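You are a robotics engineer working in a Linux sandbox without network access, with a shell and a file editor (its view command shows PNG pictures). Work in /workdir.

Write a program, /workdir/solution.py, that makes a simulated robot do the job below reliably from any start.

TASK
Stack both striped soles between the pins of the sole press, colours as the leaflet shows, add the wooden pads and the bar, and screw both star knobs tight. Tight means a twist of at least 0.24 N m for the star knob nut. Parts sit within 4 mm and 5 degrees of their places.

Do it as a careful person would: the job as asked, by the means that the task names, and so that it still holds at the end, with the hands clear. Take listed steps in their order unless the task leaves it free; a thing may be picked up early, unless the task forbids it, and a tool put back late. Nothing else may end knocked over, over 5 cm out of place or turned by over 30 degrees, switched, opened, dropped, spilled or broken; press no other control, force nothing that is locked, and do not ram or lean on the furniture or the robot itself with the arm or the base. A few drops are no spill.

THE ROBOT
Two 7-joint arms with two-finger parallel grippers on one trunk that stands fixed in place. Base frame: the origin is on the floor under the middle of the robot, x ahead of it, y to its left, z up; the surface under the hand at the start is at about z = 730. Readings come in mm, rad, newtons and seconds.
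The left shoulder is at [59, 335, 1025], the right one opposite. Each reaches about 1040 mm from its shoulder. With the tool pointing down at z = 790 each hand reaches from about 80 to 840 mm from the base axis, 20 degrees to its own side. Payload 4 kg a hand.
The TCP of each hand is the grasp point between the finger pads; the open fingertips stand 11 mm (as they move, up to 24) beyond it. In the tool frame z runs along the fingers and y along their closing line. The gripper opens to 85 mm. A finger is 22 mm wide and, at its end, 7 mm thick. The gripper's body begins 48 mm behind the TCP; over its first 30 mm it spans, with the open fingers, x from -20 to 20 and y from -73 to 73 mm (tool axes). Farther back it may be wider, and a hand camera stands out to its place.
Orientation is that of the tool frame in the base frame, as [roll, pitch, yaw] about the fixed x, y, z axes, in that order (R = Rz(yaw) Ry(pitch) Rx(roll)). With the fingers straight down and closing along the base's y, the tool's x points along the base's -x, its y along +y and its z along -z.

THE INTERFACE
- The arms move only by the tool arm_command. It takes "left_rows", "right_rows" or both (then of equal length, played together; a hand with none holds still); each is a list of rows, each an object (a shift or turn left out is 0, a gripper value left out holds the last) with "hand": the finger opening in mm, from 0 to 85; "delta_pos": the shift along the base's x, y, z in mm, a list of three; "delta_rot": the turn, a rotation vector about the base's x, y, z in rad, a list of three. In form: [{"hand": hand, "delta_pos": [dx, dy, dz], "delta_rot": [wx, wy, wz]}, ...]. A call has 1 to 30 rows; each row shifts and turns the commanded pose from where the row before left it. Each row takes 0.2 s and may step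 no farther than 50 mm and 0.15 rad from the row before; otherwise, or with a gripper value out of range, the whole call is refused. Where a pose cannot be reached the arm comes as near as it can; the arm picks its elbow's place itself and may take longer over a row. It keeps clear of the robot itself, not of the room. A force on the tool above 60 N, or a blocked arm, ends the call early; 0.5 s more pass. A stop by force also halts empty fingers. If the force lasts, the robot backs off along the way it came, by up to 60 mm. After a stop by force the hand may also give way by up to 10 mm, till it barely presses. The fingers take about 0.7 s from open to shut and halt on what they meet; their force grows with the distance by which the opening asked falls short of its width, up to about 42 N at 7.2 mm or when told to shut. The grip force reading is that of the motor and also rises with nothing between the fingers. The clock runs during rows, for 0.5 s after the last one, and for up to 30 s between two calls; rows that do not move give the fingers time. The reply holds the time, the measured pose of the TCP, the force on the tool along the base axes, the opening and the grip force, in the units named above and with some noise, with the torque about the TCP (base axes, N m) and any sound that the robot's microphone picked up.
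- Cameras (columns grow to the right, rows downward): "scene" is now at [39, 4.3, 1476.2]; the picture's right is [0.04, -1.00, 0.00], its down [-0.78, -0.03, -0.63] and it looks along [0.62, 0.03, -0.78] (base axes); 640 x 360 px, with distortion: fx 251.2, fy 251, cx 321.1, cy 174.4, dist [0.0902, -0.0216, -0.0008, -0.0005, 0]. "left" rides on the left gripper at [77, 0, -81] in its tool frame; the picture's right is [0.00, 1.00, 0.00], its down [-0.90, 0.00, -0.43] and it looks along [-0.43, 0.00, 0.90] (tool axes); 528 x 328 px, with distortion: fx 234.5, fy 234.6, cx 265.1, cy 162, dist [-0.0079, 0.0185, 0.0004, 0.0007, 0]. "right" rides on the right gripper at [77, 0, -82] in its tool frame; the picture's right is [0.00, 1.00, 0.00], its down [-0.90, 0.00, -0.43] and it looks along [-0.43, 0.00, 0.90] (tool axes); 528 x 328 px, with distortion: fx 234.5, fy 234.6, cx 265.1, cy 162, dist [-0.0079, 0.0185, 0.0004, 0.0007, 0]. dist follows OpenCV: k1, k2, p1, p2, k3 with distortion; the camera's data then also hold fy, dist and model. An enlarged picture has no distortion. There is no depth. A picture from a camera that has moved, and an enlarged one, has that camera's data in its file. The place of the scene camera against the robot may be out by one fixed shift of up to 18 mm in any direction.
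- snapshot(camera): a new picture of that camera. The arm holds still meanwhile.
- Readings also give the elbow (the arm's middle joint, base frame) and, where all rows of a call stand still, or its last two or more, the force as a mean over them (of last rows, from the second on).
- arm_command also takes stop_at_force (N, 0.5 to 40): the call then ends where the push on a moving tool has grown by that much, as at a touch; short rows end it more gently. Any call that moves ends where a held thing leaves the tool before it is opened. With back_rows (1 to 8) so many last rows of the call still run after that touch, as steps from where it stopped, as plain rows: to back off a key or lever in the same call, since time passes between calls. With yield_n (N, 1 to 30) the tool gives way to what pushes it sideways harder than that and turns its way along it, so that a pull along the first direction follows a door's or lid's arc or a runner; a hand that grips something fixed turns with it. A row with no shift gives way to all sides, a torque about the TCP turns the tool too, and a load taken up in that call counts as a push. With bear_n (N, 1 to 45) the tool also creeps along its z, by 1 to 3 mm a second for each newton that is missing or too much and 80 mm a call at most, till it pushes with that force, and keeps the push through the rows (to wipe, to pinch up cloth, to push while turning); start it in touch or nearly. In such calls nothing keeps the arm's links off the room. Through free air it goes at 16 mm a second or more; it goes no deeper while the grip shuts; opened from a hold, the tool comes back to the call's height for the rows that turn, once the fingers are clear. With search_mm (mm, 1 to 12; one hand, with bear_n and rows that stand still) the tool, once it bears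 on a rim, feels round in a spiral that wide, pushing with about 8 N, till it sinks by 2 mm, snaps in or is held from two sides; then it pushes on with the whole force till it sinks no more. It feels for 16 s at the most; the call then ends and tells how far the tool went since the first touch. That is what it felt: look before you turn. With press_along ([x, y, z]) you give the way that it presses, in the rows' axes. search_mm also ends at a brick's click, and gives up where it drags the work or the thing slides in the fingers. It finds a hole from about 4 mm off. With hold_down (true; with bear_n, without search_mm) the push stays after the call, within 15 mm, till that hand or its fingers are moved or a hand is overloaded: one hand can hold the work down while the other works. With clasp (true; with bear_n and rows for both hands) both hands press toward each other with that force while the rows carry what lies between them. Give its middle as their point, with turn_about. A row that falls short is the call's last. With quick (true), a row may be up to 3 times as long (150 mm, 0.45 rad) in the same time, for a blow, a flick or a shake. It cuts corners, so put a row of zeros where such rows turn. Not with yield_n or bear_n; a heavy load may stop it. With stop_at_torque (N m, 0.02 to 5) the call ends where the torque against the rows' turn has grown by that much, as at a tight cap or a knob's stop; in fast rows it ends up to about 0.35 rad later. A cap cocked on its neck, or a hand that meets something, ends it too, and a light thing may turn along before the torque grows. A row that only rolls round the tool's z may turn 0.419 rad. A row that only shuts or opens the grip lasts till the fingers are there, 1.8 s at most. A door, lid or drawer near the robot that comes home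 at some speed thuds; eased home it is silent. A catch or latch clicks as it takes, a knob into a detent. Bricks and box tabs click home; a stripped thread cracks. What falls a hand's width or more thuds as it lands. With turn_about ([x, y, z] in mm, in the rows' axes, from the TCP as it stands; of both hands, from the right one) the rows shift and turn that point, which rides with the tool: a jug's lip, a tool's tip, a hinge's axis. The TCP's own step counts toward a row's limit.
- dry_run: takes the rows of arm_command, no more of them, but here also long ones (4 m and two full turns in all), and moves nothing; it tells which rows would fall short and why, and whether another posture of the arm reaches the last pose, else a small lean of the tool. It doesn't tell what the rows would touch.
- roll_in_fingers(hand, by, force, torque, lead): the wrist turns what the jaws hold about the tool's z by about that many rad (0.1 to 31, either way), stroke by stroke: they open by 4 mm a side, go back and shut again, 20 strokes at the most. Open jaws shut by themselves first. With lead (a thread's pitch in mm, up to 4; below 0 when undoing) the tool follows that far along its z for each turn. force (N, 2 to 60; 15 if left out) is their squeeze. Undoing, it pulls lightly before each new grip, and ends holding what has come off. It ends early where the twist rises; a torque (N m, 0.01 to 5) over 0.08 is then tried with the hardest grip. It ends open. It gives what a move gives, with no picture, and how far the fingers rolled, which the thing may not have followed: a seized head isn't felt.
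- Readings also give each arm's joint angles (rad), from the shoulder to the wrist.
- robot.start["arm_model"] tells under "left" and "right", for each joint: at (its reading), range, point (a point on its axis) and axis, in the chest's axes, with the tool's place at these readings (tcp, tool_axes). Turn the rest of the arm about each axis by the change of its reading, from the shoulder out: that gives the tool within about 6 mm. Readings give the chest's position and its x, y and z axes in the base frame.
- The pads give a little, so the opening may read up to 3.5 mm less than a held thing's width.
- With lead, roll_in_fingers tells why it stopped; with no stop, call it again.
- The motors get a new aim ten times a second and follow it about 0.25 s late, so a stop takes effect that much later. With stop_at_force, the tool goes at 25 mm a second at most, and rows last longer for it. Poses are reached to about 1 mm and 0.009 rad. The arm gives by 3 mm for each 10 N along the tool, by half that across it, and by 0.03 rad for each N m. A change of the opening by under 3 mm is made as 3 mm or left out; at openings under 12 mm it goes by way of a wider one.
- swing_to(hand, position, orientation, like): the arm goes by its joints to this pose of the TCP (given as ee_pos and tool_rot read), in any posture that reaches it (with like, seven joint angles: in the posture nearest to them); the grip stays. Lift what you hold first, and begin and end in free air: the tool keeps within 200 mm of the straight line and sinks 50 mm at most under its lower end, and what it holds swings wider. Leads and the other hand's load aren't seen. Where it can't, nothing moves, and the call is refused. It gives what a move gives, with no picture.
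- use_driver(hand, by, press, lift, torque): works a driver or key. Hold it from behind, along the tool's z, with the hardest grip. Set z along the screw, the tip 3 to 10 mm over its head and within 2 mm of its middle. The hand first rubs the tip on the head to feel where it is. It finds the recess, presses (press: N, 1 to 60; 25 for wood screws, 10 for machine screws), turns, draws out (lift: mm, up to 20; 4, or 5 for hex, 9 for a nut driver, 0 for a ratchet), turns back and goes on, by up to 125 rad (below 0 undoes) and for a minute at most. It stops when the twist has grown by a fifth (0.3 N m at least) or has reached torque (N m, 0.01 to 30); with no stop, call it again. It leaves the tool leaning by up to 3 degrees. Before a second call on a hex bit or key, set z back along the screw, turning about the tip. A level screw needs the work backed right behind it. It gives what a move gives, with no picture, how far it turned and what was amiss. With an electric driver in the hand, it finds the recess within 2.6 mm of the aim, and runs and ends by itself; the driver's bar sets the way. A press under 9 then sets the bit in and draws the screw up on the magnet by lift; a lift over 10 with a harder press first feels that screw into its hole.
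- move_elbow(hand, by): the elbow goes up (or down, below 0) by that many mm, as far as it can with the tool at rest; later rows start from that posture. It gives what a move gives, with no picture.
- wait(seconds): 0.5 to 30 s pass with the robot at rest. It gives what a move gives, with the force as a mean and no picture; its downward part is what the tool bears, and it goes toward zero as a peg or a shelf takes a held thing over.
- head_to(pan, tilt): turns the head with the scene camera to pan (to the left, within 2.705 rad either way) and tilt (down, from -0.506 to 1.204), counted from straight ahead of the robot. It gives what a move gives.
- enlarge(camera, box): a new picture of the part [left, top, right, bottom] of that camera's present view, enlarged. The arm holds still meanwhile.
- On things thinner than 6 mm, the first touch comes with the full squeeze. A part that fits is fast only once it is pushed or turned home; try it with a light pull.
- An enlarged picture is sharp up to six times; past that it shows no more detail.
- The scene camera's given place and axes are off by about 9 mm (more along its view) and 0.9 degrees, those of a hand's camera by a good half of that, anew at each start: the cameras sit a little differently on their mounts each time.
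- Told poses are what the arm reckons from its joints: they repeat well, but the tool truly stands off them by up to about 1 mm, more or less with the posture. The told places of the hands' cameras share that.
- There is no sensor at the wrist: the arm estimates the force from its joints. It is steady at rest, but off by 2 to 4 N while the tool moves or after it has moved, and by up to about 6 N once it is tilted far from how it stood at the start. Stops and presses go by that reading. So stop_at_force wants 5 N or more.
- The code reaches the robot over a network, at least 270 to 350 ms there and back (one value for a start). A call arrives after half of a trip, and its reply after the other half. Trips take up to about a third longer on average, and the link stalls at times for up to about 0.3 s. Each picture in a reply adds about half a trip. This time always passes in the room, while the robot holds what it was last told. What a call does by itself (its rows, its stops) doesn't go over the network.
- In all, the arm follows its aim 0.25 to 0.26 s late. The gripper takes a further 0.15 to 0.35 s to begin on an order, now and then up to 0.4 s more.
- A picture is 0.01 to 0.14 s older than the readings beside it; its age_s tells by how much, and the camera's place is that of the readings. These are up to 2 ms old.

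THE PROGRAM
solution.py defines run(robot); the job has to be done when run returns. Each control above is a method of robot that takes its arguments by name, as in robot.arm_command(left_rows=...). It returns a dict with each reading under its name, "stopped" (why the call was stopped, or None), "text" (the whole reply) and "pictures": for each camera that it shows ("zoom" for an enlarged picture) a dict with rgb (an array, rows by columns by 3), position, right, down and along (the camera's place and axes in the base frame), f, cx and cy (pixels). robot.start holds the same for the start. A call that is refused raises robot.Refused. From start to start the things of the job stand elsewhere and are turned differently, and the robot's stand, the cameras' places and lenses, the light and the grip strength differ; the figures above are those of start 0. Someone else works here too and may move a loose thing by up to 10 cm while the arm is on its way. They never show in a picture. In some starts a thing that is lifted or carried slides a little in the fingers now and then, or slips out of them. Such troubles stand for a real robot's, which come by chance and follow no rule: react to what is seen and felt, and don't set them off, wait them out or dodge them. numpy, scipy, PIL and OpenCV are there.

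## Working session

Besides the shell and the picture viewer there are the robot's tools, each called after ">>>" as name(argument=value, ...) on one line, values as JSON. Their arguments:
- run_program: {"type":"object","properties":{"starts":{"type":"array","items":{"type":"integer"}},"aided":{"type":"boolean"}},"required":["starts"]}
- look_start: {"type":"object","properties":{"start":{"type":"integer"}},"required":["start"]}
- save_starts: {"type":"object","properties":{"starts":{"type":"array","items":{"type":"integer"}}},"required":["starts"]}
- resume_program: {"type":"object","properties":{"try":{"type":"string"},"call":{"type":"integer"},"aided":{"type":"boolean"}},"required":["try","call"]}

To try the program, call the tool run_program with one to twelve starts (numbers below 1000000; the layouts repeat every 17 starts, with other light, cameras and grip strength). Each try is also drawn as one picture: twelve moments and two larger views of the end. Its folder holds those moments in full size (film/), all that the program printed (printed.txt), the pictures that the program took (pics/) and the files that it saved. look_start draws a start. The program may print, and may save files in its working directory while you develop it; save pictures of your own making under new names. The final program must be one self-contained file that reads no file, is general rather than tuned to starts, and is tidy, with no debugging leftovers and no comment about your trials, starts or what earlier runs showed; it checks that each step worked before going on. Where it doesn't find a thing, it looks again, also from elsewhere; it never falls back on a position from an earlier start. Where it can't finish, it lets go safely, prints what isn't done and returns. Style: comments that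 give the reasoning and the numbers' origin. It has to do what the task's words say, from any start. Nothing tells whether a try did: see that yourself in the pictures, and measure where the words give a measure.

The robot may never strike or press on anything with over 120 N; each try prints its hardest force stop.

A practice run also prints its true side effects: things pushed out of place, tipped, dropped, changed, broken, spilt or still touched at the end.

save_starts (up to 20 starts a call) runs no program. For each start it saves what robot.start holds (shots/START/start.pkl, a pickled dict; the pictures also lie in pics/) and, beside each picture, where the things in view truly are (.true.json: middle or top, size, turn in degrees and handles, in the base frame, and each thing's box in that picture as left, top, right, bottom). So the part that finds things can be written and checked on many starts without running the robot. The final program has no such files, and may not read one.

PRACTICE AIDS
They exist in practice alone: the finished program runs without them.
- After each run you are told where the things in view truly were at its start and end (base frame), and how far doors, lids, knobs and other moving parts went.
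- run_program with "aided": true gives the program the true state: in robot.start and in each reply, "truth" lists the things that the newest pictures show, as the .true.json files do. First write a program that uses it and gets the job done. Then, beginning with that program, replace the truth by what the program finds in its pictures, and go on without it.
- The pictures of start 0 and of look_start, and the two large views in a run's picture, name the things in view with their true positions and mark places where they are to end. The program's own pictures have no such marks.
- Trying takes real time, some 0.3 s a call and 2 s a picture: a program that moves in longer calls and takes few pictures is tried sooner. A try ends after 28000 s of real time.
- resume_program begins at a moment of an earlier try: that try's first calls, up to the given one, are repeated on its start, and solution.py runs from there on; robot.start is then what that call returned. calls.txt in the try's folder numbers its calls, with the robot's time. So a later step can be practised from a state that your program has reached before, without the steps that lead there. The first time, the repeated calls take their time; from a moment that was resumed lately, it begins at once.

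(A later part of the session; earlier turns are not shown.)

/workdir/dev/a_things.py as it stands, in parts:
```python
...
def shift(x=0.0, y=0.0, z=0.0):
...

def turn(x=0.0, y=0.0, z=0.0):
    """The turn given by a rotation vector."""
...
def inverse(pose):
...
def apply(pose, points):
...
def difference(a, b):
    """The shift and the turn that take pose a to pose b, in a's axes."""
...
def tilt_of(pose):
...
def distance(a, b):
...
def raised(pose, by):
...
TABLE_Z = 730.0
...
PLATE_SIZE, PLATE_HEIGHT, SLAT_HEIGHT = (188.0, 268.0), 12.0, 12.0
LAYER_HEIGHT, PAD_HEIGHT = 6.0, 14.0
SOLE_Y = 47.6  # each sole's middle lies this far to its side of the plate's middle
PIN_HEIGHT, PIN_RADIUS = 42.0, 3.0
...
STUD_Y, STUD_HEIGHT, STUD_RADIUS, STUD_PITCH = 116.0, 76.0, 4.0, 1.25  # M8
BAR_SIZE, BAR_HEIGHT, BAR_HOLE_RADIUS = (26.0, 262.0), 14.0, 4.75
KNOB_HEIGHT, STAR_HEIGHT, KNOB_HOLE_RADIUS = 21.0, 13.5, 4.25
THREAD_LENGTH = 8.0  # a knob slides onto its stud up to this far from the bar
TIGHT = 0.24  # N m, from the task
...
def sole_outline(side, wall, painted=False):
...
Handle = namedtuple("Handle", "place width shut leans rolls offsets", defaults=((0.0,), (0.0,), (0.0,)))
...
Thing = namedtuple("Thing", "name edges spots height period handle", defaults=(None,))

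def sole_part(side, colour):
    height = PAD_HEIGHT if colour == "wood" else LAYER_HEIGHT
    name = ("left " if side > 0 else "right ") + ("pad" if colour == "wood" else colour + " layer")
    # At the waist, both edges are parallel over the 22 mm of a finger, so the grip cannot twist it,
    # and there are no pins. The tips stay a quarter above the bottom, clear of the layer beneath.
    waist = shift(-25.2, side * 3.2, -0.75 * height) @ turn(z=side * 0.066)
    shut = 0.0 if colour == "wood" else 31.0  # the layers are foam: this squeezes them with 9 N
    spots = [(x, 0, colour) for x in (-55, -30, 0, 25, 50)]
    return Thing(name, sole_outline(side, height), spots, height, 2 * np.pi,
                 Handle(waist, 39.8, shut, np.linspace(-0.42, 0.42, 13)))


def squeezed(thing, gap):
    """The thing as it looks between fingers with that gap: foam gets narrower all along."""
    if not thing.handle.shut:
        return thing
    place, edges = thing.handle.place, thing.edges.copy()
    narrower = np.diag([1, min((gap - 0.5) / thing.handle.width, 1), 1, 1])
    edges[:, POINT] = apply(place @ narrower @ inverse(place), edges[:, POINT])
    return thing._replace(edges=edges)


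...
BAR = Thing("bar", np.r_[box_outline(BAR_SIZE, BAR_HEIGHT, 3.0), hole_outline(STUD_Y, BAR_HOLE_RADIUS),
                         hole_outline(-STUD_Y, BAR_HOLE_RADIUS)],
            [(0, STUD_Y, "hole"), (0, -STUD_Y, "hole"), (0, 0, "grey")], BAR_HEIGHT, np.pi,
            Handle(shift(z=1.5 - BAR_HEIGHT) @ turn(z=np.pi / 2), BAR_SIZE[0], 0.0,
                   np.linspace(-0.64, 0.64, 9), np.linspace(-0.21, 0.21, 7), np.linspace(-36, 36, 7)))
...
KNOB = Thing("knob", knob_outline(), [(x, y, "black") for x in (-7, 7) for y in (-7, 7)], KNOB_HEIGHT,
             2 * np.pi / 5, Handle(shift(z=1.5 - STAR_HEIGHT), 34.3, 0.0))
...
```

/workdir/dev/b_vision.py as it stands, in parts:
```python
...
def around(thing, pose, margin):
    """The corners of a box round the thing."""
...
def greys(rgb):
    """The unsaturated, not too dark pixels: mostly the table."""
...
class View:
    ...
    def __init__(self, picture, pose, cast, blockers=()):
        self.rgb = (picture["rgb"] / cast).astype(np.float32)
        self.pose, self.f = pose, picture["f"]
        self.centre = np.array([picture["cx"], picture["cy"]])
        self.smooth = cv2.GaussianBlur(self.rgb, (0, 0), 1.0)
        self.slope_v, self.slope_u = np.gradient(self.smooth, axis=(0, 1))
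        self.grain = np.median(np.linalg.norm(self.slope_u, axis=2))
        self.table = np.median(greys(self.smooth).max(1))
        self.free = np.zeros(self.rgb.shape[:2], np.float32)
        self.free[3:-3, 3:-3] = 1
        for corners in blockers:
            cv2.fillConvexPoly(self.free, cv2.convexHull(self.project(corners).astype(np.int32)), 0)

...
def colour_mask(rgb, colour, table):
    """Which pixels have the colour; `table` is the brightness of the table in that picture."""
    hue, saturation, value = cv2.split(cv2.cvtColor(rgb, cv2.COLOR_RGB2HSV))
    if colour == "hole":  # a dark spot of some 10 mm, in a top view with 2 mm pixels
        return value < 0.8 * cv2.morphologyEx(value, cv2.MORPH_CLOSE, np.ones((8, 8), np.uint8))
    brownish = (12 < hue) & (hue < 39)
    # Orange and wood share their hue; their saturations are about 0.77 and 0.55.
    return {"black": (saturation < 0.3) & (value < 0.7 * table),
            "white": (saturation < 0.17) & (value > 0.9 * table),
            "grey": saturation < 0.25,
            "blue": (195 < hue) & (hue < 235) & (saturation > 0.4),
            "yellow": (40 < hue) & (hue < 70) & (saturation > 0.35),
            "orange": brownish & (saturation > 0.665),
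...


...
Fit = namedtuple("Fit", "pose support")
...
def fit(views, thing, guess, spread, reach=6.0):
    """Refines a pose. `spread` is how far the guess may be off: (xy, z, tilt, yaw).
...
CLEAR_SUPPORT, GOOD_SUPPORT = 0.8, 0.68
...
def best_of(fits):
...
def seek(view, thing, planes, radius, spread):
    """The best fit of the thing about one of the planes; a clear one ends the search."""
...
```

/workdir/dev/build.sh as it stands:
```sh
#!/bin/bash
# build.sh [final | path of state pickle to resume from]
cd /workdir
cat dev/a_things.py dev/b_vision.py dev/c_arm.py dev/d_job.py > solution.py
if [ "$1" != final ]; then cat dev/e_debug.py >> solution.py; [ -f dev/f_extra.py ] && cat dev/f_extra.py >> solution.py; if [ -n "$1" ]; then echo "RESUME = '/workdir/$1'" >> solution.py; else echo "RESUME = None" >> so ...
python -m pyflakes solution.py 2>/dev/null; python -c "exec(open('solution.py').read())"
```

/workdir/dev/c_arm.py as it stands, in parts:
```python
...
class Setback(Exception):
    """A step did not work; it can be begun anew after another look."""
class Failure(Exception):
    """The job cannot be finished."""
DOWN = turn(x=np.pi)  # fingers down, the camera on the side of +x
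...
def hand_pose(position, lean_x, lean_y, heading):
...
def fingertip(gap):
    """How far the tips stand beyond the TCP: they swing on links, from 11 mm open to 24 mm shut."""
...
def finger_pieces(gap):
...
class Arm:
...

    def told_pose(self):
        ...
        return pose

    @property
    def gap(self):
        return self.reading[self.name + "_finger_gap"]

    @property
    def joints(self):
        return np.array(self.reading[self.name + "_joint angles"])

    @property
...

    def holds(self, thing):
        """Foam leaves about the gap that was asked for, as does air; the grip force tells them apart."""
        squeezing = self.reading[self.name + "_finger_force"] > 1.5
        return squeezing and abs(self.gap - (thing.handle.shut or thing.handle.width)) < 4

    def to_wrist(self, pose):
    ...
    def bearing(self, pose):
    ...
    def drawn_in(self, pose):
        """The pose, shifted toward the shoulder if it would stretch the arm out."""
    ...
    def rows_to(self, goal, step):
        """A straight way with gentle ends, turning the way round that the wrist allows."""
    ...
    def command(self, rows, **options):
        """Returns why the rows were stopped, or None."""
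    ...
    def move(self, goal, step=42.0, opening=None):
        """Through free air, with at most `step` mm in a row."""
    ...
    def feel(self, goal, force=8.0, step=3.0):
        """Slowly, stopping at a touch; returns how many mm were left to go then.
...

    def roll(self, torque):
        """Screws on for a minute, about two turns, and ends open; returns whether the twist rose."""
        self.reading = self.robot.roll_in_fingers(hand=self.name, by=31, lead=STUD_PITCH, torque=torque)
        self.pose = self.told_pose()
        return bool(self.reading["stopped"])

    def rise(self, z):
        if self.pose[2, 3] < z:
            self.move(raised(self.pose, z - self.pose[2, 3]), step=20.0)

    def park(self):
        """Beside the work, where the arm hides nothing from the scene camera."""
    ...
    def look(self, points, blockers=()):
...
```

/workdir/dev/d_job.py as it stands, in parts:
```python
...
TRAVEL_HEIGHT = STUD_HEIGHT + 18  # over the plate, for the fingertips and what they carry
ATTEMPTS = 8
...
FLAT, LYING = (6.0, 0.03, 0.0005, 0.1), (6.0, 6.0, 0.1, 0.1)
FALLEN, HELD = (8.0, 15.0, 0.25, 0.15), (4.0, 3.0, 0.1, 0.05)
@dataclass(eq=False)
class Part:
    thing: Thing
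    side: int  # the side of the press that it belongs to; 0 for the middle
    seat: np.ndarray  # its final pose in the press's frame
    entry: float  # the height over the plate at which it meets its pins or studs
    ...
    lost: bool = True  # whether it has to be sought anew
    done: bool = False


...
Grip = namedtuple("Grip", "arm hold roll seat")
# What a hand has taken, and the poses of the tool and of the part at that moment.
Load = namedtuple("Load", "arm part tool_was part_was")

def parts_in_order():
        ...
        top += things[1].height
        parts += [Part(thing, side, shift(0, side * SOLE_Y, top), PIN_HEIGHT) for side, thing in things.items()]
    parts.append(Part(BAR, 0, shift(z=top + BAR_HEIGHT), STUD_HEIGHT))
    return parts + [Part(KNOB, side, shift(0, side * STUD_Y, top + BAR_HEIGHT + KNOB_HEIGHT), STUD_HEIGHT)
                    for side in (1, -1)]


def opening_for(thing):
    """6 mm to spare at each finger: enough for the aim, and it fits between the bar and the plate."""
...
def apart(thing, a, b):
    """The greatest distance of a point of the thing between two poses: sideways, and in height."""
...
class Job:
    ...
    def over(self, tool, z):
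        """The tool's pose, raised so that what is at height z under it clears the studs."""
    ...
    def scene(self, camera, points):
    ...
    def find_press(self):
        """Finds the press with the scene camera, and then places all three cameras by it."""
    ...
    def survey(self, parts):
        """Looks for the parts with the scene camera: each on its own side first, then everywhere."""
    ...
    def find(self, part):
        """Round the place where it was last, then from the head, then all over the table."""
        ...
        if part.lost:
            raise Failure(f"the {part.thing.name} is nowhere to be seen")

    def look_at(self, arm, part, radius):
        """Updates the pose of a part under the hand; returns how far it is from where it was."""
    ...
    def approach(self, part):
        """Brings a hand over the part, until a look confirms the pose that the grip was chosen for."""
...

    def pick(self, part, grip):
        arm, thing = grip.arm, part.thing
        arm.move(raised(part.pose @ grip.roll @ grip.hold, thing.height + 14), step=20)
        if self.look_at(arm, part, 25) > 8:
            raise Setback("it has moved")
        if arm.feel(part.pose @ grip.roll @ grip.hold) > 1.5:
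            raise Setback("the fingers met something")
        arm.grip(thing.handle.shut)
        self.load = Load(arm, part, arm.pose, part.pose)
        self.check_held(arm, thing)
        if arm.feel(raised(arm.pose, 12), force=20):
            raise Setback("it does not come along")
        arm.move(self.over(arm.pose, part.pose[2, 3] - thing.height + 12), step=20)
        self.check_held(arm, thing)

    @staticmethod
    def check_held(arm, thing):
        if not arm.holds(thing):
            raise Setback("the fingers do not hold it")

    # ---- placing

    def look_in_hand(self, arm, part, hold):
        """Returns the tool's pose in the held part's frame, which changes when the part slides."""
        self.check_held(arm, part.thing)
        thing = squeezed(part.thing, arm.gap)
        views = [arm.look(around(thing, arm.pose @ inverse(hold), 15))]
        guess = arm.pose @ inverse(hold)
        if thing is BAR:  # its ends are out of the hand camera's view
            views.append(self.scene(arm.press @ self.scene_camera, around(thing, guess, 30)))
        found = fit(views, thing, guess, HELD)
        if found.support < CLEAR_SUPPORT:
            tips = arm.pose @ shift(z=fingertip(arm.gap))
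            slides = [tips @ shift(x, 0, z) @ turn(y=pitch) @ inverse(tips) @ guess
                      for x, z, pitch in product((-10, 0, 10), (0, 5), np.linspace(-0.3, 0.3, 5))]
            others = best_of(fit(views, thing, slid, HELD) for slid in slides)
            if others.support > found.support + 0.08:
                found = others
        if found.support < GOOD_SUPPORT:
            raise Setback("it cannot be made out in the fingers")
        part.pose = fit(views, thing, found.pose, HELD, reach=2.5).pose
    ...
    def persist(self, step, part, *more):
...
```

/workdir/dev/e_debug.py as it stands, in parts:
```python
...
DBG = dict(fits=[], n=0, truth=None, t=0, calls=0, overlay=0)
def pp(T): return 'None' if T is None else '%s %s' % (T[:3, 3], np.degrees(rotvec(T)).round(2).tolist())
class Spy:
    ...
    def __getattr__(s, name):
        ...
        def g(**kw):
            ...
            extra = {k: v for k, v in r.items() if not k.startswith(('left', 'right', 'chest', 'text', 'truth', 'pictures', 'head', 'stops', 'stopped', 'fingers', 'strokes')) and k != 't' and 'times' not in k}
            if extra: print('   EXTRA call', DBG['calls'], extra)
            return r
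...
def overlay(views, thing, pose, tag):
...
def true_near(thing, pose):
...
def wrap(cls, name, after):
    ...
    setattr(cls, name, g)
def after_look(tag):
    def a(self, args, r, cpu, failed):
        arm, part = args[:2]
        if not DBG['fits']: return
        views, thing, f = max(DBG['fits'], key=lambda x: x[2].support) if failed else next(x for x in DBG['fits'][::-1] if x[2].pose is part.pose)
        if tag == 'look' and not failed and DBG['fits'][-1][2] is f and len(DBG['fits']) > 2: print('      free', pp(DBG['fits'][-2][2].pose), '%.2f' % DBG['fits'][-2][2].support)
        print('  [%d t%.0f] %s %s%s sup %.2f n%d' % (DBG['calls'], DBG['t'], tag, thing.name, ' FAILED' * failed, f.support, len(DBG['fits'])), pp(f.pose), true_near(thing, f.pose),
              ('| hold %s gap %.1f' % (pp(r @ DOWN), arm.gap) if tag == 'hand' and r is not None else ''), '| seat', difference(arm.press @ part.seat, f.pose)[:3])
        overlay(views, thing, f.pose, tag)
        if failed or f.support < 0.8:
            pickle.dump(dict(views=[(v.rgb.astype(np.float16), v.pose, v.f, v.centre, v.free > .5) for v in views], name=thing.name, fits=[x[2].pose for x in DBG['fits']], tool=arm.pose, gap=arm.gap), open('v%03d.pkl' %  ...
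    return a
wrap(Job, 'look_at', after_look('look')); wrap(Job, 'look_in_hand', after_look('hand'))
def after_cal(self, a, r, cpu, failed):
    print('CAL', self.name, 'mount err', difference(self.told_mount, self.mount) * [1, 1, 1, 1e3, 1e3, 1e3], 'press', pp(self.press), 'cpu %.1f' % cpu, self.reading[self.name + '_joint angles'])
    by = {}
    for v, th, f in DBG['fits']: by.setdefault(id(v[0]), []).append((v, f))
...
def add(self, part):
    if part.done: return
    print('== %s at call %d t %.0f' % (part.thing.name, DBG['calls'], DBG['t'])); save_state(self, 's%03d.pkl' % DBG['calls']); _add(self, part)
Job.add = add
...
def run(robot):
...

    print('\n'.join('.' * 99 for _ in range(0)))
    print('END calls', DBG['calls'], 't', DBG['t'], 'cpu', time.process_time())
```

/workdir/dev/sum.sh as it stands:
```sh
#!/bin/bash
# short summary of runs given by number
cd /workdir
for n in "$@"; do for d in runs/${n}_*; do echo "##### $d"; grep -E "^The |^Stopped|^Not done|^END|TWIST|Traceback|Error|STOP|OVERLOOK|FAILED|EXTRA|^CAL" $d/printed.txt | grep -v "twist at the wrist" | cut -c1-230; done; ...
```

```bash
cd /workdir && grep -E "TRUTH|hand knob|ROLL" runs/016_start1/printed.txt | cut -c1-240
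cat > dev/f_extra.py <<'E'

def tr(job, tag):
    job.robot.snapshot(camera='scene')
    print('   TRUTH', tag, [(t['name'][:9], t['centre'], t.get('yaw'), t.get('tilt')) for t in DBG['truth'] if 'knob' in t['name'] or 'bar' in t['name']])
def do(self):
    self.find_press(); self.survey(self.parts); tr(self, 'begin')
    for part in self.parts[-2:-1]:
        arm = self.persist(self.put_in, part); tr(self, 'set')
        for k, by in enumerate([31, 31, 6.3, 6.3, 6.3, 6.3, 6.3, 6.3]):
            r = arm.reading = self.robot.roll_in_fingers(hand=arm.name, by=by, lead=STUD_PITCH, torque=0.4); tr(self, k)
            print('   force', r[arm.name + '_force'], r[arm.name + '_ft_torque'], repr(r['text'].split('head pan')[1]))
            if r['stopped']: break
Job.do = do
E
dev/build.sh runs/015_start1/s364.pkl
```

```text
  [45 t123] hand knob sup 0.92 n2 [651.3  44.6 858.4] [-0.19, -0.06, -0.38] err [ 0.3 -0.4  0.9] true yaw 144.0 tilt 0 | hold [-0.7  0.7 10.7] [0.11, 0.12, -35.83] gap 35.3 | seat [ 1.1 -1.3 37.2]
  [47 t126] hand knob sup 0.93 n2 [650.4  46.4 844. ] [-0.25, 0.22, -0.36] err [ 0.4 -0.6  1.5] true yaw 144.0 tilt 0 | hold [-0.8  0.6 10.8] [0.24, -0.13, -35.86] gap 35.3 | seat [ 0.2  0.5 22.8]
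  [50 t131] hand knob sup 0.94 n2 [650.5  44.9 830.2] [0.12, -0.37, -0.05] err [ 0.6 -1.1  1.7] true yaw 144.0 tilt 0 | hold [-0.7  0.7 10.8] [0.14, 0.16, -35.84] gap 35.3 | seat [ 0.3 -1.   9. ]
   TRUTH set [('press bar', [781.0, -55.0, 737.0], -98.0, 0), ('star knob', [537.0, -70.0, 740.0], 99.0, 0), ('star knob', [650.0, 46.0, 818.0], 144.0, 0)]
   ROLL {'hand': 'left', 'by': 9.4, 'lead': 1.25, 'torque': 0.4} {'stopped': None, 't': 179.8, 'fingers rolled': 9.407, 'strokes': 5} [649.7, 45.7, 839.7] 0.089
   TRUTH 0 [('press bar', [781.0, -55.0, 737.0], -98.0, 0), ('star knob', [537.0, -70.0, 740.0], 99.0, 0), ('star knob', [650.0, 46.0, 816.0], -34.0, 0)]
   ROLL {'hand': 'left', 'by': 9.4, 'lead': 1.25, 'torque': 0.4} {'stopped': None, 't': 229.6, 'fingers rolled': 9.407, 'strokes': 5} [649.2, 46.1, 838.6] 0.091
   TRUTH 1 [('press bar', [781.0, -55.0, 737.0], -98.0, 0), ('star knob', [537.0, -70.0, 740.0], 99.0, 0), ('star knob', [650.0, 46.0, 814.0], 148.0, 0)]
   ROLL {'hand': 'left', 'by': 9.4, 'lead': 1.25, 'torque': 0.4} {'stopped': None, 't': 278.9, 'fingers rolled': 9.407, 'strokes': 5} [649.3, 45.5, 837.0] 0.077
   TRUTH 2 [('press bar', [781.0, -55.0, 737.0], -98.0, 0), ('star knob', [537.0, -70.0, 740.0], 99.0, 0), ('star knob', [650.0, 46.0, 812.0], -31.0, 0)]
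   ROLL {'hand': 'left', 'by': 9.4, 'lead': 1.25, 'torque': 0.4} {'stopped': None, 't': 328.4, 'fingers rolled': 9.407, 'strokes': 5} [650.4, 45.0, 836.4] 0.052
   TRUTH 3 [('press bar', [781.0, -55.0, 737.0], -98.0, 0), ('star knob', [537.0, -70.0, 740.0], 99.0, 0), ('star knob', [650.0, 46.0, 811.0], 152.0, 0)]
   ROLL {'hand': 'left', 'by': 9.4, 'lead': 1.25, 'torque': 0.4} {'stopped': 'the twist at the wrist rose to the torque asked for', 't': 341.8, 'fingers rolled': 0.035, 'strokes': 2} [650.3, 44.4, 836.6] 0.241
   TRUTH 4 [('press bar', [781.0, -55.0, 737.0], -98.0, 0), ('star knob', [537.0, -70.0, 740.0], 99.0, 0), ('star knob', [650.0, 46.0, 811.0], 147.0, 0)]
```

>>> resume_program(try="015_start1", call=364, aided=true)

```text
start 1: the program ran to its end; ended at 1118 s after 35 calls; force stops 0; side effects: none; picture: runs/017_start1/film.png
truly, at the start (base frame, mm): black sole layer middle [772.0, 235.0, 745.0], turned 82.0 degrees; orange sole layer middle [605.0, 346.0, 745.0], turned 82.0 degrees; white sole layer middle [760.0, 148.0, 745.0], turned 82.0 degrees; blue sole layer middle [582.0, 172.0, 745.0], turned 82.0 degrees; yellow sole layer middle [784.0, 322.0, 745.0], turned 82.0 degrees; pressure pad middle [594.0, 259.0, 749.0], turned 82.0 degrees; black sole layer middle [546.0, -394.0, 745.0], turned -81.0 degrees; orange sole layer middle [737.0, -455.0, 745.0], turned -81.0 degrees; white sole layer middle [533.0, -307.0, 745.0], turned -81.0 degrees; blue sole layer middle [724.0, -368.0, 745.0], turned -81.0 degrees; yellow sole layer middle [559.0, -481.0, 745.0], turned -81.0 degrees; pressure pad middle [711.0, -280.0, 749.0], turned -81.0 degrees; press bar middle [781.0, -55.0, 737.0], turned -98.0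 degrees; star knob nut middle [537.0, -70.0, 740.0], turned 99.0 degrees; star knob nut middle [475.0, -178.0, 740.0], turned 154.0 degrees
truly, at the end (base frame, mm): orange sole layer middle [651.0, -23.0, 751.0], turned 90.0 degrees; blue sole layer middle [650.0, -23.0, 763.0], turned 90.0 degrees; pressure pad middle [649.0, -23.0, 779.0], turned 90.0 degrees; pressure pad middle [651.0, -117.0, 778.0], turned -90.0 degrees; press bar middle [649.0, -70.0, 800.0], turned -90.0 degrees; star knob nut middle [537.0, -70.0, 740.0], turned 99.0 degrees; star knob nut middle [650.0, 46.0, 807.0], turned -73.0 degrees; slatted rest middle [683.0, 247.0, 736.0], turned -98.0 degrees; header card middle [645.0, -658.0, 805.0], turned 0.0 degrees; leaflet middle [964.0, -160.0, 863.0], turned -101.0 degrees; slatted rest middle [636.0, -381.0, 736.0], turned -81.0 degrees; one-slot divider middle [645.0, -693.0, 755.0], turned 0.0 degrees; three-slot divider middle [645.0, -731.0, 755.0], turned 0.0 degrees; card stand middle [645.0, -731.0, 741.0], turned -90.0 degrees; one-slot divider middle [645.0, -769.0, 755.0], turned 0.0 degrees
': 'left', 'by': 6.3, 'lead': 1.25, 'torque': 0.4} {'stopped': None, 't': 969.7, 'fingers rolled': 6.283, 'strokes': 3} [650.0, 45.9, 834.6] 2.723
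   EXTRA call 391 {'taken': ''}
   TRUTH 2 [('press bar', [650.0, -70.0, 792.0], -90.0, 0), ('star knob', [537.0, -70.0, 740.0], 99.0, 0), ('star knob', [650.0, 46.0, 811.0], -16.0, 0)]
   force [2.3, -0.7, 0.0] [0.08, 0.19, 0.05] ', tilt: [0.0, 0.899]\nfingers rolled: 6.283\nstrokes: 3'
   ROLL {'hand': 'left', 'by': 6.3, 'lead': 1.25, 'torque': 0.4} {'stopped': None, 't': 1003.5, 'fingers rolled': 6.283, 'strokes': 3} [650.2, 45.5, 834.0] 2.721
   EXTRA call 393 {'taken': ''}
   TRUTH 3 [('press bar', [650.0, -70.0, 792.0], -90.0, 0), ('star knob', [537.0, -70.0, 740.0], 99.0, 0), ('star knob', [650.0, 46.0, 810.0], -16.0, 0)]
   force [0.2, -0.7, -1.3] [0.08, -0.02, 0.07] ', tilt: [0.0, 0.899]\nfingers rolled: 6.283\nstrokes: 3'
   ROLL {'hand': 'left', 'by': 6.3, 'lead': 1.25, 'torque': 0.4} {'stopped': None, 't': 1038.4, 'fingers rolled': 6.283, 'strokes': 3} [650.2, 46.7, 833.5] 2.723
   EXTRA call 395 {'taken': ''}
   TRUTH 4 [('press bar', [650.0, -70.0, 796.0], -90.0, 3), ('star knob', [537.0, -70.0, 740.0], 99.0, 0), ('star knob', [650.0, 46.0, 809.0], -16.0, 0)]
   force [1.3, -0.8, -0.9] [0.22, 0.22, 0.06] ', tilt: [0.0, 0.899]\nfingers rolled: 6.283\nstrokes: 3'
   ROLL {'hand': 'left', 'by': 6.3, 'lead': 1.25, 'torque': 0.4} {'stopped': None, 't': 1093.7, 'fingers rolled': 6.301, 'strokes': 6} [649.4, 45.8, 832.3] 2.274
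   EXTRA call 397 {'taken': ''}
   TRUTH 5 [('press bar', [649.0, -70.0, 800.0], -90.0, 6), ('star knob', [537.0, -70.0, 740.0], 99.0, 0), ('star knob', [650.0, 46.0, 807.0], -67.0, 0)]
   force [1.9, -0.8, 0.1] [0.19, 0.11, 0.12] ', tilt: [0.0, 0.899]\nfingers rolled: 6.301\nstrokes: 6'
   STOP call 398 roll_in_fingers the twist at the wrist rose to the torque asked for
   ROLL {'hand': 'left', 'by': 6.3, 'lead': 1.25, 'torque': 0.4} {'stopped': 'the twist at the wrist rose to the torque asked for', 't': 1117.8, 'fingers rolled': 0.192, 'strokes': 2} [649.7, 45.9, 832.8] -0.298
   EXTRA call 399 {'taken': ''}
   TRUTH 6 [('press bar', [649.0, -70.0, 800.0], -90.0, 6), ('star knob', [537.0, -70.0, 740.0], 99.0, 0), ('star knob', [650.0, 46.0, 807.0], -73.0, 0)]
   force [1.3, 0.1, -0.5] [-0.06, 0.1, 0.0] ', tilt: [0.0, 0.899]\nfingers rolled: 0.192\nstrokes: 2\nstopped: the twist at the wrist rose to the torque asked for'
Not done: knob, knob

END calls 399 t 1117.8 cpu 1.562373729
```

```bash
cd /workdir && rm dev/f_extra.py
python - <<'E'
import re
def sub(f,a,b):
    s=open(f).read(); assert s.count(a)==1,(f,a,s.count(a)); open(f,'w').write(s.replace(a,b))
A,B,C,D=['dev/'+x for x in('a_things.py','b_vision.py','c_arm.py','d_job.py')]
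s=open(A).read()
i=s.index('def sole_part'); j=s.index('def squeezed')
s=s[:i]+'''def sole_part(side, colour):
    """A pad or a layer. Both are taken at the waist, where there are no pins."""
    leans = np.linspace(-0.42, 0.42, 13)
    if colour == "wood":
        name, height = "pad", PAD_HEIGHT
        # Here the edges are parallel over the 22 mm of a finger, so that the grip cannot twist it.
        handle = Handle(shift(-25.2, side * 3.2, 3.5 - height) @ turn(z=side * 0.066), 39.8, 0.0, leans)
    else:
        name, height = colour + " layer", LAYER_HEIGHT
        # Foam squeezes out of a shallow grip, so the tips go below its bottom, 6 mm clear of the
        # slat under its heel. An opening of 33 mm presses it with 6 N.
        handle = Handle(shift(-20.0, side * 3.9, -1.5 - height) @ turn(z=side * 0.057), 39.3, 33.0, leans,
                        offsets=(-8.0, -4.0, 0.0, 4.0))
    spots = [(x, 0, colour) for x in (-55, -30, 0, 25, 50)]
    return Thing(("left " if side > 0 else "right ") + name, sole_outline(side, height), spots, height,
                 2 * np.pi, handle)


'''+s[j:]
s=s.replace("THREAD_LENGTH = 8.0  # a knob slides onto its stud up to this far from the bar","THREAD_LENGTH = 7.7  # a knob slides onto its stud up to this far from the bar")
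open(A,'w').write(s)

sub(B,'''        self.table = np.median(greys(self.smooth).max(1))
''','''        # The table's brightness lies between these; floor, shadows and white things are grey too.
        self.table = np.percentile(greys(self.smooth).max(1), (50, 85))
''')
sub(B,'''`table` is the brightness of the table in that picture."""''','''`table` is the range of the table's brightness in that picture."""''')
sub(B,"(value < 0.7 * table)","(value < 0.65 * table[1])")
sub(B,"(value > 0.9 * table)","(value > 0.9 * table[0])")

sub(C,'''    def holds(self, thing):
        """Foam leaves about the gap that was asked for, as does air; the grip force tells them apart."""
        squeezing = self.reading[self.name + "_finger_force"] > 1.5
        return squeezing and abs(self.gap - (thing.handle.shut or thing.handle.width)) < 4
''','''    @property
    def squeezes(self):
        return self.reading[self.name + "_finger_force"] > 1.5

    def holds(self, thing):
        """Foam leaves about the gap that was asked for, as does air; the grip force tells them apart."""
        return self.squeezes and abs(self.gap - (thing.handle.shut or thing.handle.width)) < 4
''')
sub(C,'''    def roll(self, torque):
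        """Screws on for a minute, about two turns, and ends open; returns whether the twist rose."""
        self.reading = self.robot.roll_in_fingers(hand=self.name, by=31, lead=STUD_PITCH, torque=torque)
        self.pose = self.told_pose()
        return bool(self.reading["stopped"])

    def rise(self, z):
        if self.pose[2, 3] < z:
            self.move(raised(self.pose, z - self.pose[2, 3]), step=20.0)
''','''    def screw(self, depth):
        """Screws a knob down by so many mm, or till the twist rises; returns the mm and whether it rose."""
        done = 0.0
        for _ in range(8):  # a call makes about two turns
            angle = min((depth - done) / STUD_PITCH * 2 * np.pi, 31)
            if angle < 0.3:
                break
            self.reading = self.robot.roll_in_fingers(hand=self.name, by=angle, lead=STUD_PITCH, torque=0.4)
            self.pose = self.told_pose()
            done += self.reading["fingers rolled"] / (2 * np.pi) * STUD_PITCH
            if self.reading["stopped"]:
                return done, True
        return done, False

    def rise(self, z):
        if self.pose[2, 3] < z:
            self.command(self.rows_to(self.drawn_in(raised(self.pose, z - self.pose[2, 3])), 20.0))
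''')

s=open(D).read()
i=s.index('    def pick(self'); 
s=s[:i]+'''    def pick(self, part, grip):
        arm, thing = grip.arm, part.thing
        arm.move(raised(part.pose @ grip.roll @ grip.hold, thing.height + 14), step=20)
        if self.look_at(arm, part, 25) > 8:
            raise Setback("it has moved")
        short = arm.feel(part.pose @ grip.roll @ grip.hold)
        if short > 3:
            raise Setback("the fingers met something")
        if short:  # the tips stand on what the part lies on, and shutting pushes them out further
            arm.move(raised(arm.pose, 2))
        arm.grip(thing.handle.shut)
        self.load = Load(arm, part, part.pose, inverse(part.pose) @ arm.pose)
        self.check_held()
        if arm.feel(raised(arm.pose, 12), force=20):
            raise Setback("it does not come along")
        arm.move(self.over(arm.pose, part.pose[2, 3] - thing.height + 12), step=20)
        self.check_held()

    def check_held(self):
        if not self.load.arm.holds(self.load.part.thing):
            raise Setback("the fingers do not hold it")

    # ---- placing

    def look_in_hand(self, hold):
        """Fits the held part, which may have slid from that hold; returns the fit and the new hold."""
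        self.check_held()
        arm, part = self.load.arm, self.load.part
        thing = squeezed(part.thing, arm.gap)
        views = [arm.look(around(thing, arm.pose @ inverse(hold), 15))]
        guess = arm.pose @ inverse(hold)
        if thing is BAR:  # its ends are out of the hand camera's view
            views.append(self.scene(arm.press @ self.scene_camera, around(thing, guess, 30)))
        found = fit(views, thing, guess, HELD)
        if found.support < CLEAR_SUPPORT:
            tips = arm.pose @ shift(z=fingertip(arm.gap))
            slides = [tips @ shift(x, 0, z) @ turn(y=pitch) @ inverse(tips) @ guess
                      for x, z, pitch in product((-10, 0, 10), (0, 5), np.linspace(-0.3, 0.3, 5))]
            others = best_of(fit(views, thing, slid, HELD) for slid in slides)
            if others.support > found.support + 0.08:
                found = others
        pose = fit(views, thing, found.pose, HELD, reach=2.5).pose
        return Fit(pose, found.support), inverse(pose) @ arm.pose

    def line_up(self, part, grip):
        """Brings the held part to 5 mm over its pins or studs; returns how it is held."""
        arm, hold, seat = grip.arm, grip.hold, grip.seat
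        bottom = seat[2, 3] - part.thing.height
        arm.move(self.over(seat @ hold, bottom), step=25)
        hover = raised(seat, arm.press[2, 3] + part.entry + 5 - bottom)
        for attempt in range(7):
            found, hold = self.look_in_hand(hold)
            if found.support < GOOD_SUPPORT:
                raise Setback("it cannot be made out in the fingers")
            self.load = self.load._replace(hold=hold)
            aside, height = apart(part.thing, found.pose, hover)
            # The joints stick by half a millimetre; the tapers and chamfers catch 1.6 mm and more.
            if aside < 0.7 + 0.15 * attempt and height < 2.5:
                return hold
            if aside > 3 or tilt_of(found.pose) > 0.05:  # set it right before it goes lower
                arm.move(self.over(seat @ hold, bottom), step=15)
            arm.feel(hover @ hold, step=5)
        raise Setback("it cannot be lined up")

    def place(self, part, grip):
        arm, seat = grip.arm, grip.seat
        hold = self.line_up(part, grip)
        # If the fingertips reach below the part, they land first; it then drops that little.
        below = -part.thing.height - apply(hold, np.vstack(finger_pieces(arm.gap)))[:, 2].min()
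        arm.feel(raised(seat, max(below + 0.5, 0)) @ hold)
        # Foam that catches on a pin turns in the fingers with too little force to be felt.
        caught = arm.press[2, 3] + part.entry - (seat[2, 3] - part.thing.height)
        found, _ = self.look_in_hand(hold)
        if found.support >= GOOD_SUPPORT and apart(part.thing, found.pose, seat)[1] > 0.7 * caught:
            raise Setback("it does not go down")
        self.let_go(arm, part.thing)
        arm.move(self.over(arm.pose, seat[2, 3] - part.thing.height + 45), step=20)
        part.pose = seat
        self.look_at(arm, part, 25)
        if not self.is_seated(arm, part):
            raise Setback("it does not sit in its place")

    def let_go(self, arm, thing):
        arm.grip(opening_for(thing))
        self.load = None
        arm.feel(raised(arm.pose, 20), force=15, step=5)

    @staticmethod
    def is_seated(arm, part):
        aside, height = apart(part.thing, part.pose, arm.press @ part.seat)
        return aside < 3 and height < 4  # the task allows 4 mm

    # ---- the knobs

    def set_on_stud(self, part, grip):
        arm, on_thread = grip.arm, raised(grip.seat, THREAD_LENGTH)
        hold = self.line_up(part, grip)
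        if arm.feel(on_thread @ hold, step=2) > 3:  # it stands on the stud's rim
            arm.command([{}] * 3, bear_n=10, search_mm=4)
        arm.command([{}] * 3, bear_n=6)
        if max(apart(KNOB, self.look_in_hand(hold)[0].pose, on_thread)) > 4.5:
            raise Setback("it does not go onto the stud")
        part.pose, self.load = on_thread, None

    def knob_grip(self, part, heading=0.0):
        """The tool's pose round a knob on its stud, with the wrist so far from its middle."""
        position = apply(part.pose @ KNOB.handle.place, [0, 0, fingertip(KNOB.handle.width)])
        return hand_pose(position, 0, 0, part.arm.bearing(hand_pose(position, 0, 0, 0)) + heading)

    def reach_knob(self, part):
        arm, grip = part.arm, self.knob_grip(part)
        if distance(arm.pose, grip) > 5:
            self.park(but=arm)
            arm.move(raised(grip, 40), opening=opening_for(KNOB))
            if arm.feel(grip) > 3:
                raise Setback("the fingers met something")

    def leave_knob(self, part):
        """Lets go and looks; returns how far the knob stands over its place."""
        arm, seat = part.arm, part.arm.press @ part.seat
        self.let_go(arm, KNOB)
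        view = arm.look(around(KNOB, part.pose, 20))
        found = seek(view, KNOB, [seat, raised(seat, THREAD_LENGTH)], 10, LYING)
        arm.rise(arm.pose[2, 3] + 40)
        if found.support < GOOD_SUPPORT:
            raise Setback("it cannot be made out on its stud")
        return found.pose[2, 3] - seat[2, 3]

    def run_down(self, part):
        """Screws a knob down to half a turn over the bar, and no further.

        The studs stand outside the pads: a knob that goes on by itself levers the other end of
        the bar up by six times as much, over the thread that the other knob needs.
        """
        seat = part.arm.press @ part.seat
        self.reach_knob(part)
        depth, _ = part.arm.screw(part.pose[2, 3] - seat[2, 3] - STUD_PITCH / 2)
        part.pose = raised(part.pose, -depth)
        height = self.leave_knob(part)
        if height > 4:  # the picture gives it to 2 mm
            part.pose = raised(seat, height - 2)
            raise Setback("it has not gone down the thread")

    def tighten(self, part):
        """Screws on till the twist rises, and then makes sure of it with a last slow turn."""
        arm = part.arm
        self.reach_knob(part)
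        _, rose = arm.screw(4.0)
        if not rose:
            raise Setback("it does not get tight")
        part.pose = arm.press @ part.seat
        arm.grip(opening_for(KNOB))
        arm.move(self.knob_grip(part, heading=0.3))
        twist = self.last_turn(arm)
        if abs(self.leave_knob(part)) > 4:
            raise Setback("it is not in its place")
        if twist < 1.4 * TIGHT:
            raise Setback(f"its twist is only {twist:.2f} N m")
        print(f"The {part.name} is tight, at about {twist:.2f} N m.")

    @staticmethod
    def last_turn(arm):
        """Turns on in small steps till the twist is twice what is asked; returns the twist reached.

        The margin is for the reading: it scatters by 0.08 N m, hence the means, and holds 0.15 N m
        of the joint's own friction, hence the idle steps in the same direction.
        """
        def step(angle):
            arm.command([{"delta_rot": [0.0, 0.0, -angle]}, {}])
            return arm.twist

        idle = np.mean([step(0.03) for _ in range(5)][1:])
        arm.grip(0)
        twists = [0.0]
        for _ in range(24):
            twists.append(step(0.012) - idle)
            if np.mean(twists[-2:]) > 2 * TIGHT:
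                break
        return np.convolve(twists, [0.5, 0.5]).max()

    # ---- the whole

    def put_back(self):
        """Lays what a hand holds where it came from, and notes where the part is to be sought."""
        arm, part, home, hold = self.load
        back = raised(home, 1) @ hold
        if arm.holds(part.thing) and distance(arm.pose, back) > 3:
            stuck = arm.feel(self.over(arm.pose, arm.pose[2, 3] - fingertip(arm.gap)), force=25, step=5)
            if not stuck and not arm.command(arm.rows_to(raised(back, arm.pose[2, 3] - back[2, 3]), 25)):
                arm.feel(back, step=4)
        part.pose, part.lost = arm.pose @ inverse(hold), distance(arm.pose, back) > 15
        self.let_go(arm, part.thing)

    def recover(self):
        """Empties both hands and takes them up."""
        if self.load:
            self.put_back()
        for arm in self.arms:
            if arm.squeezes:
                arm.grip(min(arm.gap + 12, 85))
            arm.rise(TABLE_Z + PLATE_HEIGHT + TRAVEL_HEIGHT + 25)

    def put_in(self, part):
        if part.lost:
            self.find(part)
        grip = self.approach(part)
        part.arm = grip.arm
        if part.thing is KNOB:
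            self.pick(part, grip)
            self.set_on_stud(part, grip)
        elif not self.is_seated(grip.arm, part):  # it may have fallen into its place
            self.pick(part, grip)
            self.place(part, grip)

    def persist(self, name, step, *arguments):
        for _ in range(ATTEMPTS):
            try:
                return step(*arguments)
            except Setback as setback:
                print(f"The {name}: {setback}.")
                self.recover()
        raise Failure(f"the {name} failed {ATTEMPTS} times")

    def add(self, part):
        self.persist(part.name, self.put_in, part)
        if part.thing is KNOB:
            self.persist(part.name, self.run_down, part)
        else:
            part.done = True

    def do(self):
        self.persist("press", self.find_press)
        self.persist("survey", self.survey, self.parts)
        for part in self.parts:
            self.add(part)
        left, right = self.parts[-2:]
        for knob in (right, left, right):  # the first one once more, since the stack may have settled
            knob.done = False
            self.persist(knob.name, self.tighten, knob)
            knob.done = True


def run(robot):
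    job = Job(robot)
    try:
        job.do()
    except (Failure, Setback, robot.Refused) as reason:
        print(f"Stopped: {reason}.")
    try:
        job.recover()
        job.park()
    except (Setback, robot.Refused) as reason:
        print(f"The hands are not parked: {reason}.")
    print("Not done:", ", ".join(part.name for part in job.parts if not part.done) or "nothing")
'''
open(D,'w').write(s)
sub(D,'''class Part:
    thing: Thing
''','''class Part:
    name: str
    thing: Thing
''')
sub(D,'''    done: bool = False
''','''    arm: Arm = None  # the arm that put it in
    done: bool = False
''')
sub(D,'''# What a hand has taken, and the poses of the tool and of the part at that moment.
Load = namedtuple("Load", "arm part tool_was part_was")''','''# What a hand has taken, where that lay, and how it is held.
Load = namedtuple("Load", "arm part home hold")''')
sub(D,'''        parts += [Part(thing, side, shift(0, side * SOLE_Y, top), PIN_HEIGHT) for side, thing in things.items()]
    parts.append(Part(BAR, 0, shift(z=top + BAR_HEIGHT), STUD_HEIGHT))
    return parts + [Part(KNOB, side, shift(0, side * STUD_Y, top + BAR_HEIGHT + KNOB_HEIGHT), STUD_HEIGHT)
                    for side in (1, -1)]''','''        parts += [Part(thing.name, thing, side, shift(0, side * SOLE_Y, top), PIN_HEIGHT)
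                  for side, thing in things.items()]
    top += BAR_HEIGHT
    parts.append(Part("bar", BAR, 0, shift(z=top), STUD_HEIGHT))
    return parts + [Part(name, KNOB, side, shift(0, side * STUD_Y, top + KNOB_HEIGHT), STUD_HEIGHT)
                    for name, side in (("left knob", 1), ("right knob", -1))]''')
sub(D,'f"the {part.thing.name} is nowhere','f"the {part.name} is nowhere')

# debug tail
E_='dev/e_debug.py'
s=open(E_).read()
i=s.index('def after_look'); j=s.index('def after_cal')
s=s[:i]+'''def after_look(tag):
    def a(self, args, r, cpu, failed):
        if not DBG['fits']: return
        arm, part = (self.load.arm, self.load.part) if tag == 'hand' else (args[0].arm, args[0]) if tag == 'knob' else args[:2]
        if tag == 'hand': views, thing, f = DBG['fits'][-1]; f = r[0]
        elif failed or tag == 'knob': views, thing, f = max(DBG['fits'], key=lambda x: x[2].support)
        else: views, thing, f = next(x for x in DBG['fits'][::-1] if x[2].pose is part.pose)
        if tag == 'look' and not failed and DBG['fits'][-1][2] is f and len(DBG['fits']) > 2: print('      free', pp(DBG['fits'][-2][2].pose), '%.2f' % DBG['fits'][-2][2].support)
        print('  [%d t%.0f] %s %s%s sup %.2f n%d' % (DBG['calls'], DBG['t'], tag, thing.name, ' FAILED' * failed, f.support, len(DBG['fits'])), pp(f.pose), true_near(thing, f.pose),
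              ('| hold %s gap %.1f f %.1f' % (pp(r[1] @ DOWN), arm.gap, arm.reading[arm.name + '_finger_force']) if tag == 'hand' and r is not None else ''), '| seat', difference(arm.press @ part.seat, f.pose)[:3])
        overlay(views, thing, f.pose, tag)
        if failed or f.support < 0.8:
            pickle.dump(dict(views=[(v.rgb.astype(np.float16), v.pose, v.f, v.centre, v.free > .5) for v in views], name=thing.name, fits=[x[2].pose for x in DBG['fits']], tool=arm.pose, gap=arm.gap), open('v%03d.pkl' % DBG['calls'], 'wb'))
    return a
wrap(Job, 'look_at', after_look('look')); wrap(Job, 'look_in_hand', after_look('hand')); wrap(Job, 'leave_knob', after_look('knob'))
'''+s[j:]
s=s.replace("part.thing.name, DBG['calls'], DBG['t'])); save_state","part.name, DBG['calls'], DBG['t'])); save_state")
s=s.replace("if extra: print","if extra and 'taken' not in extra: print")
s=s.replace("""    print('\\n'.join('.' * 99 for _ in range(0)))
""","""    if 'truth' in robot.start:
        spy.snapshot(camera='scene'); print('FINAL', [(t['name'].split()[0], t['centre'], t.get('yaw'), t.get('tilt')) for t in DBG['truth'] if any(k in t['name'] for k in ('layer', 'pad', 'bar', 'knob'))])
    print('\\n'.join(' ' * 199 for _ in range(9)))
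""")
open(E_,'w').write(s)
E
sed -i 's/|^END|TWIST/|^END|^FINAL|TWIST/; s/cut -c1-230/cut -c1-700/' dev/sum.sh; dev/build.sh
```

```text
(no output)
```

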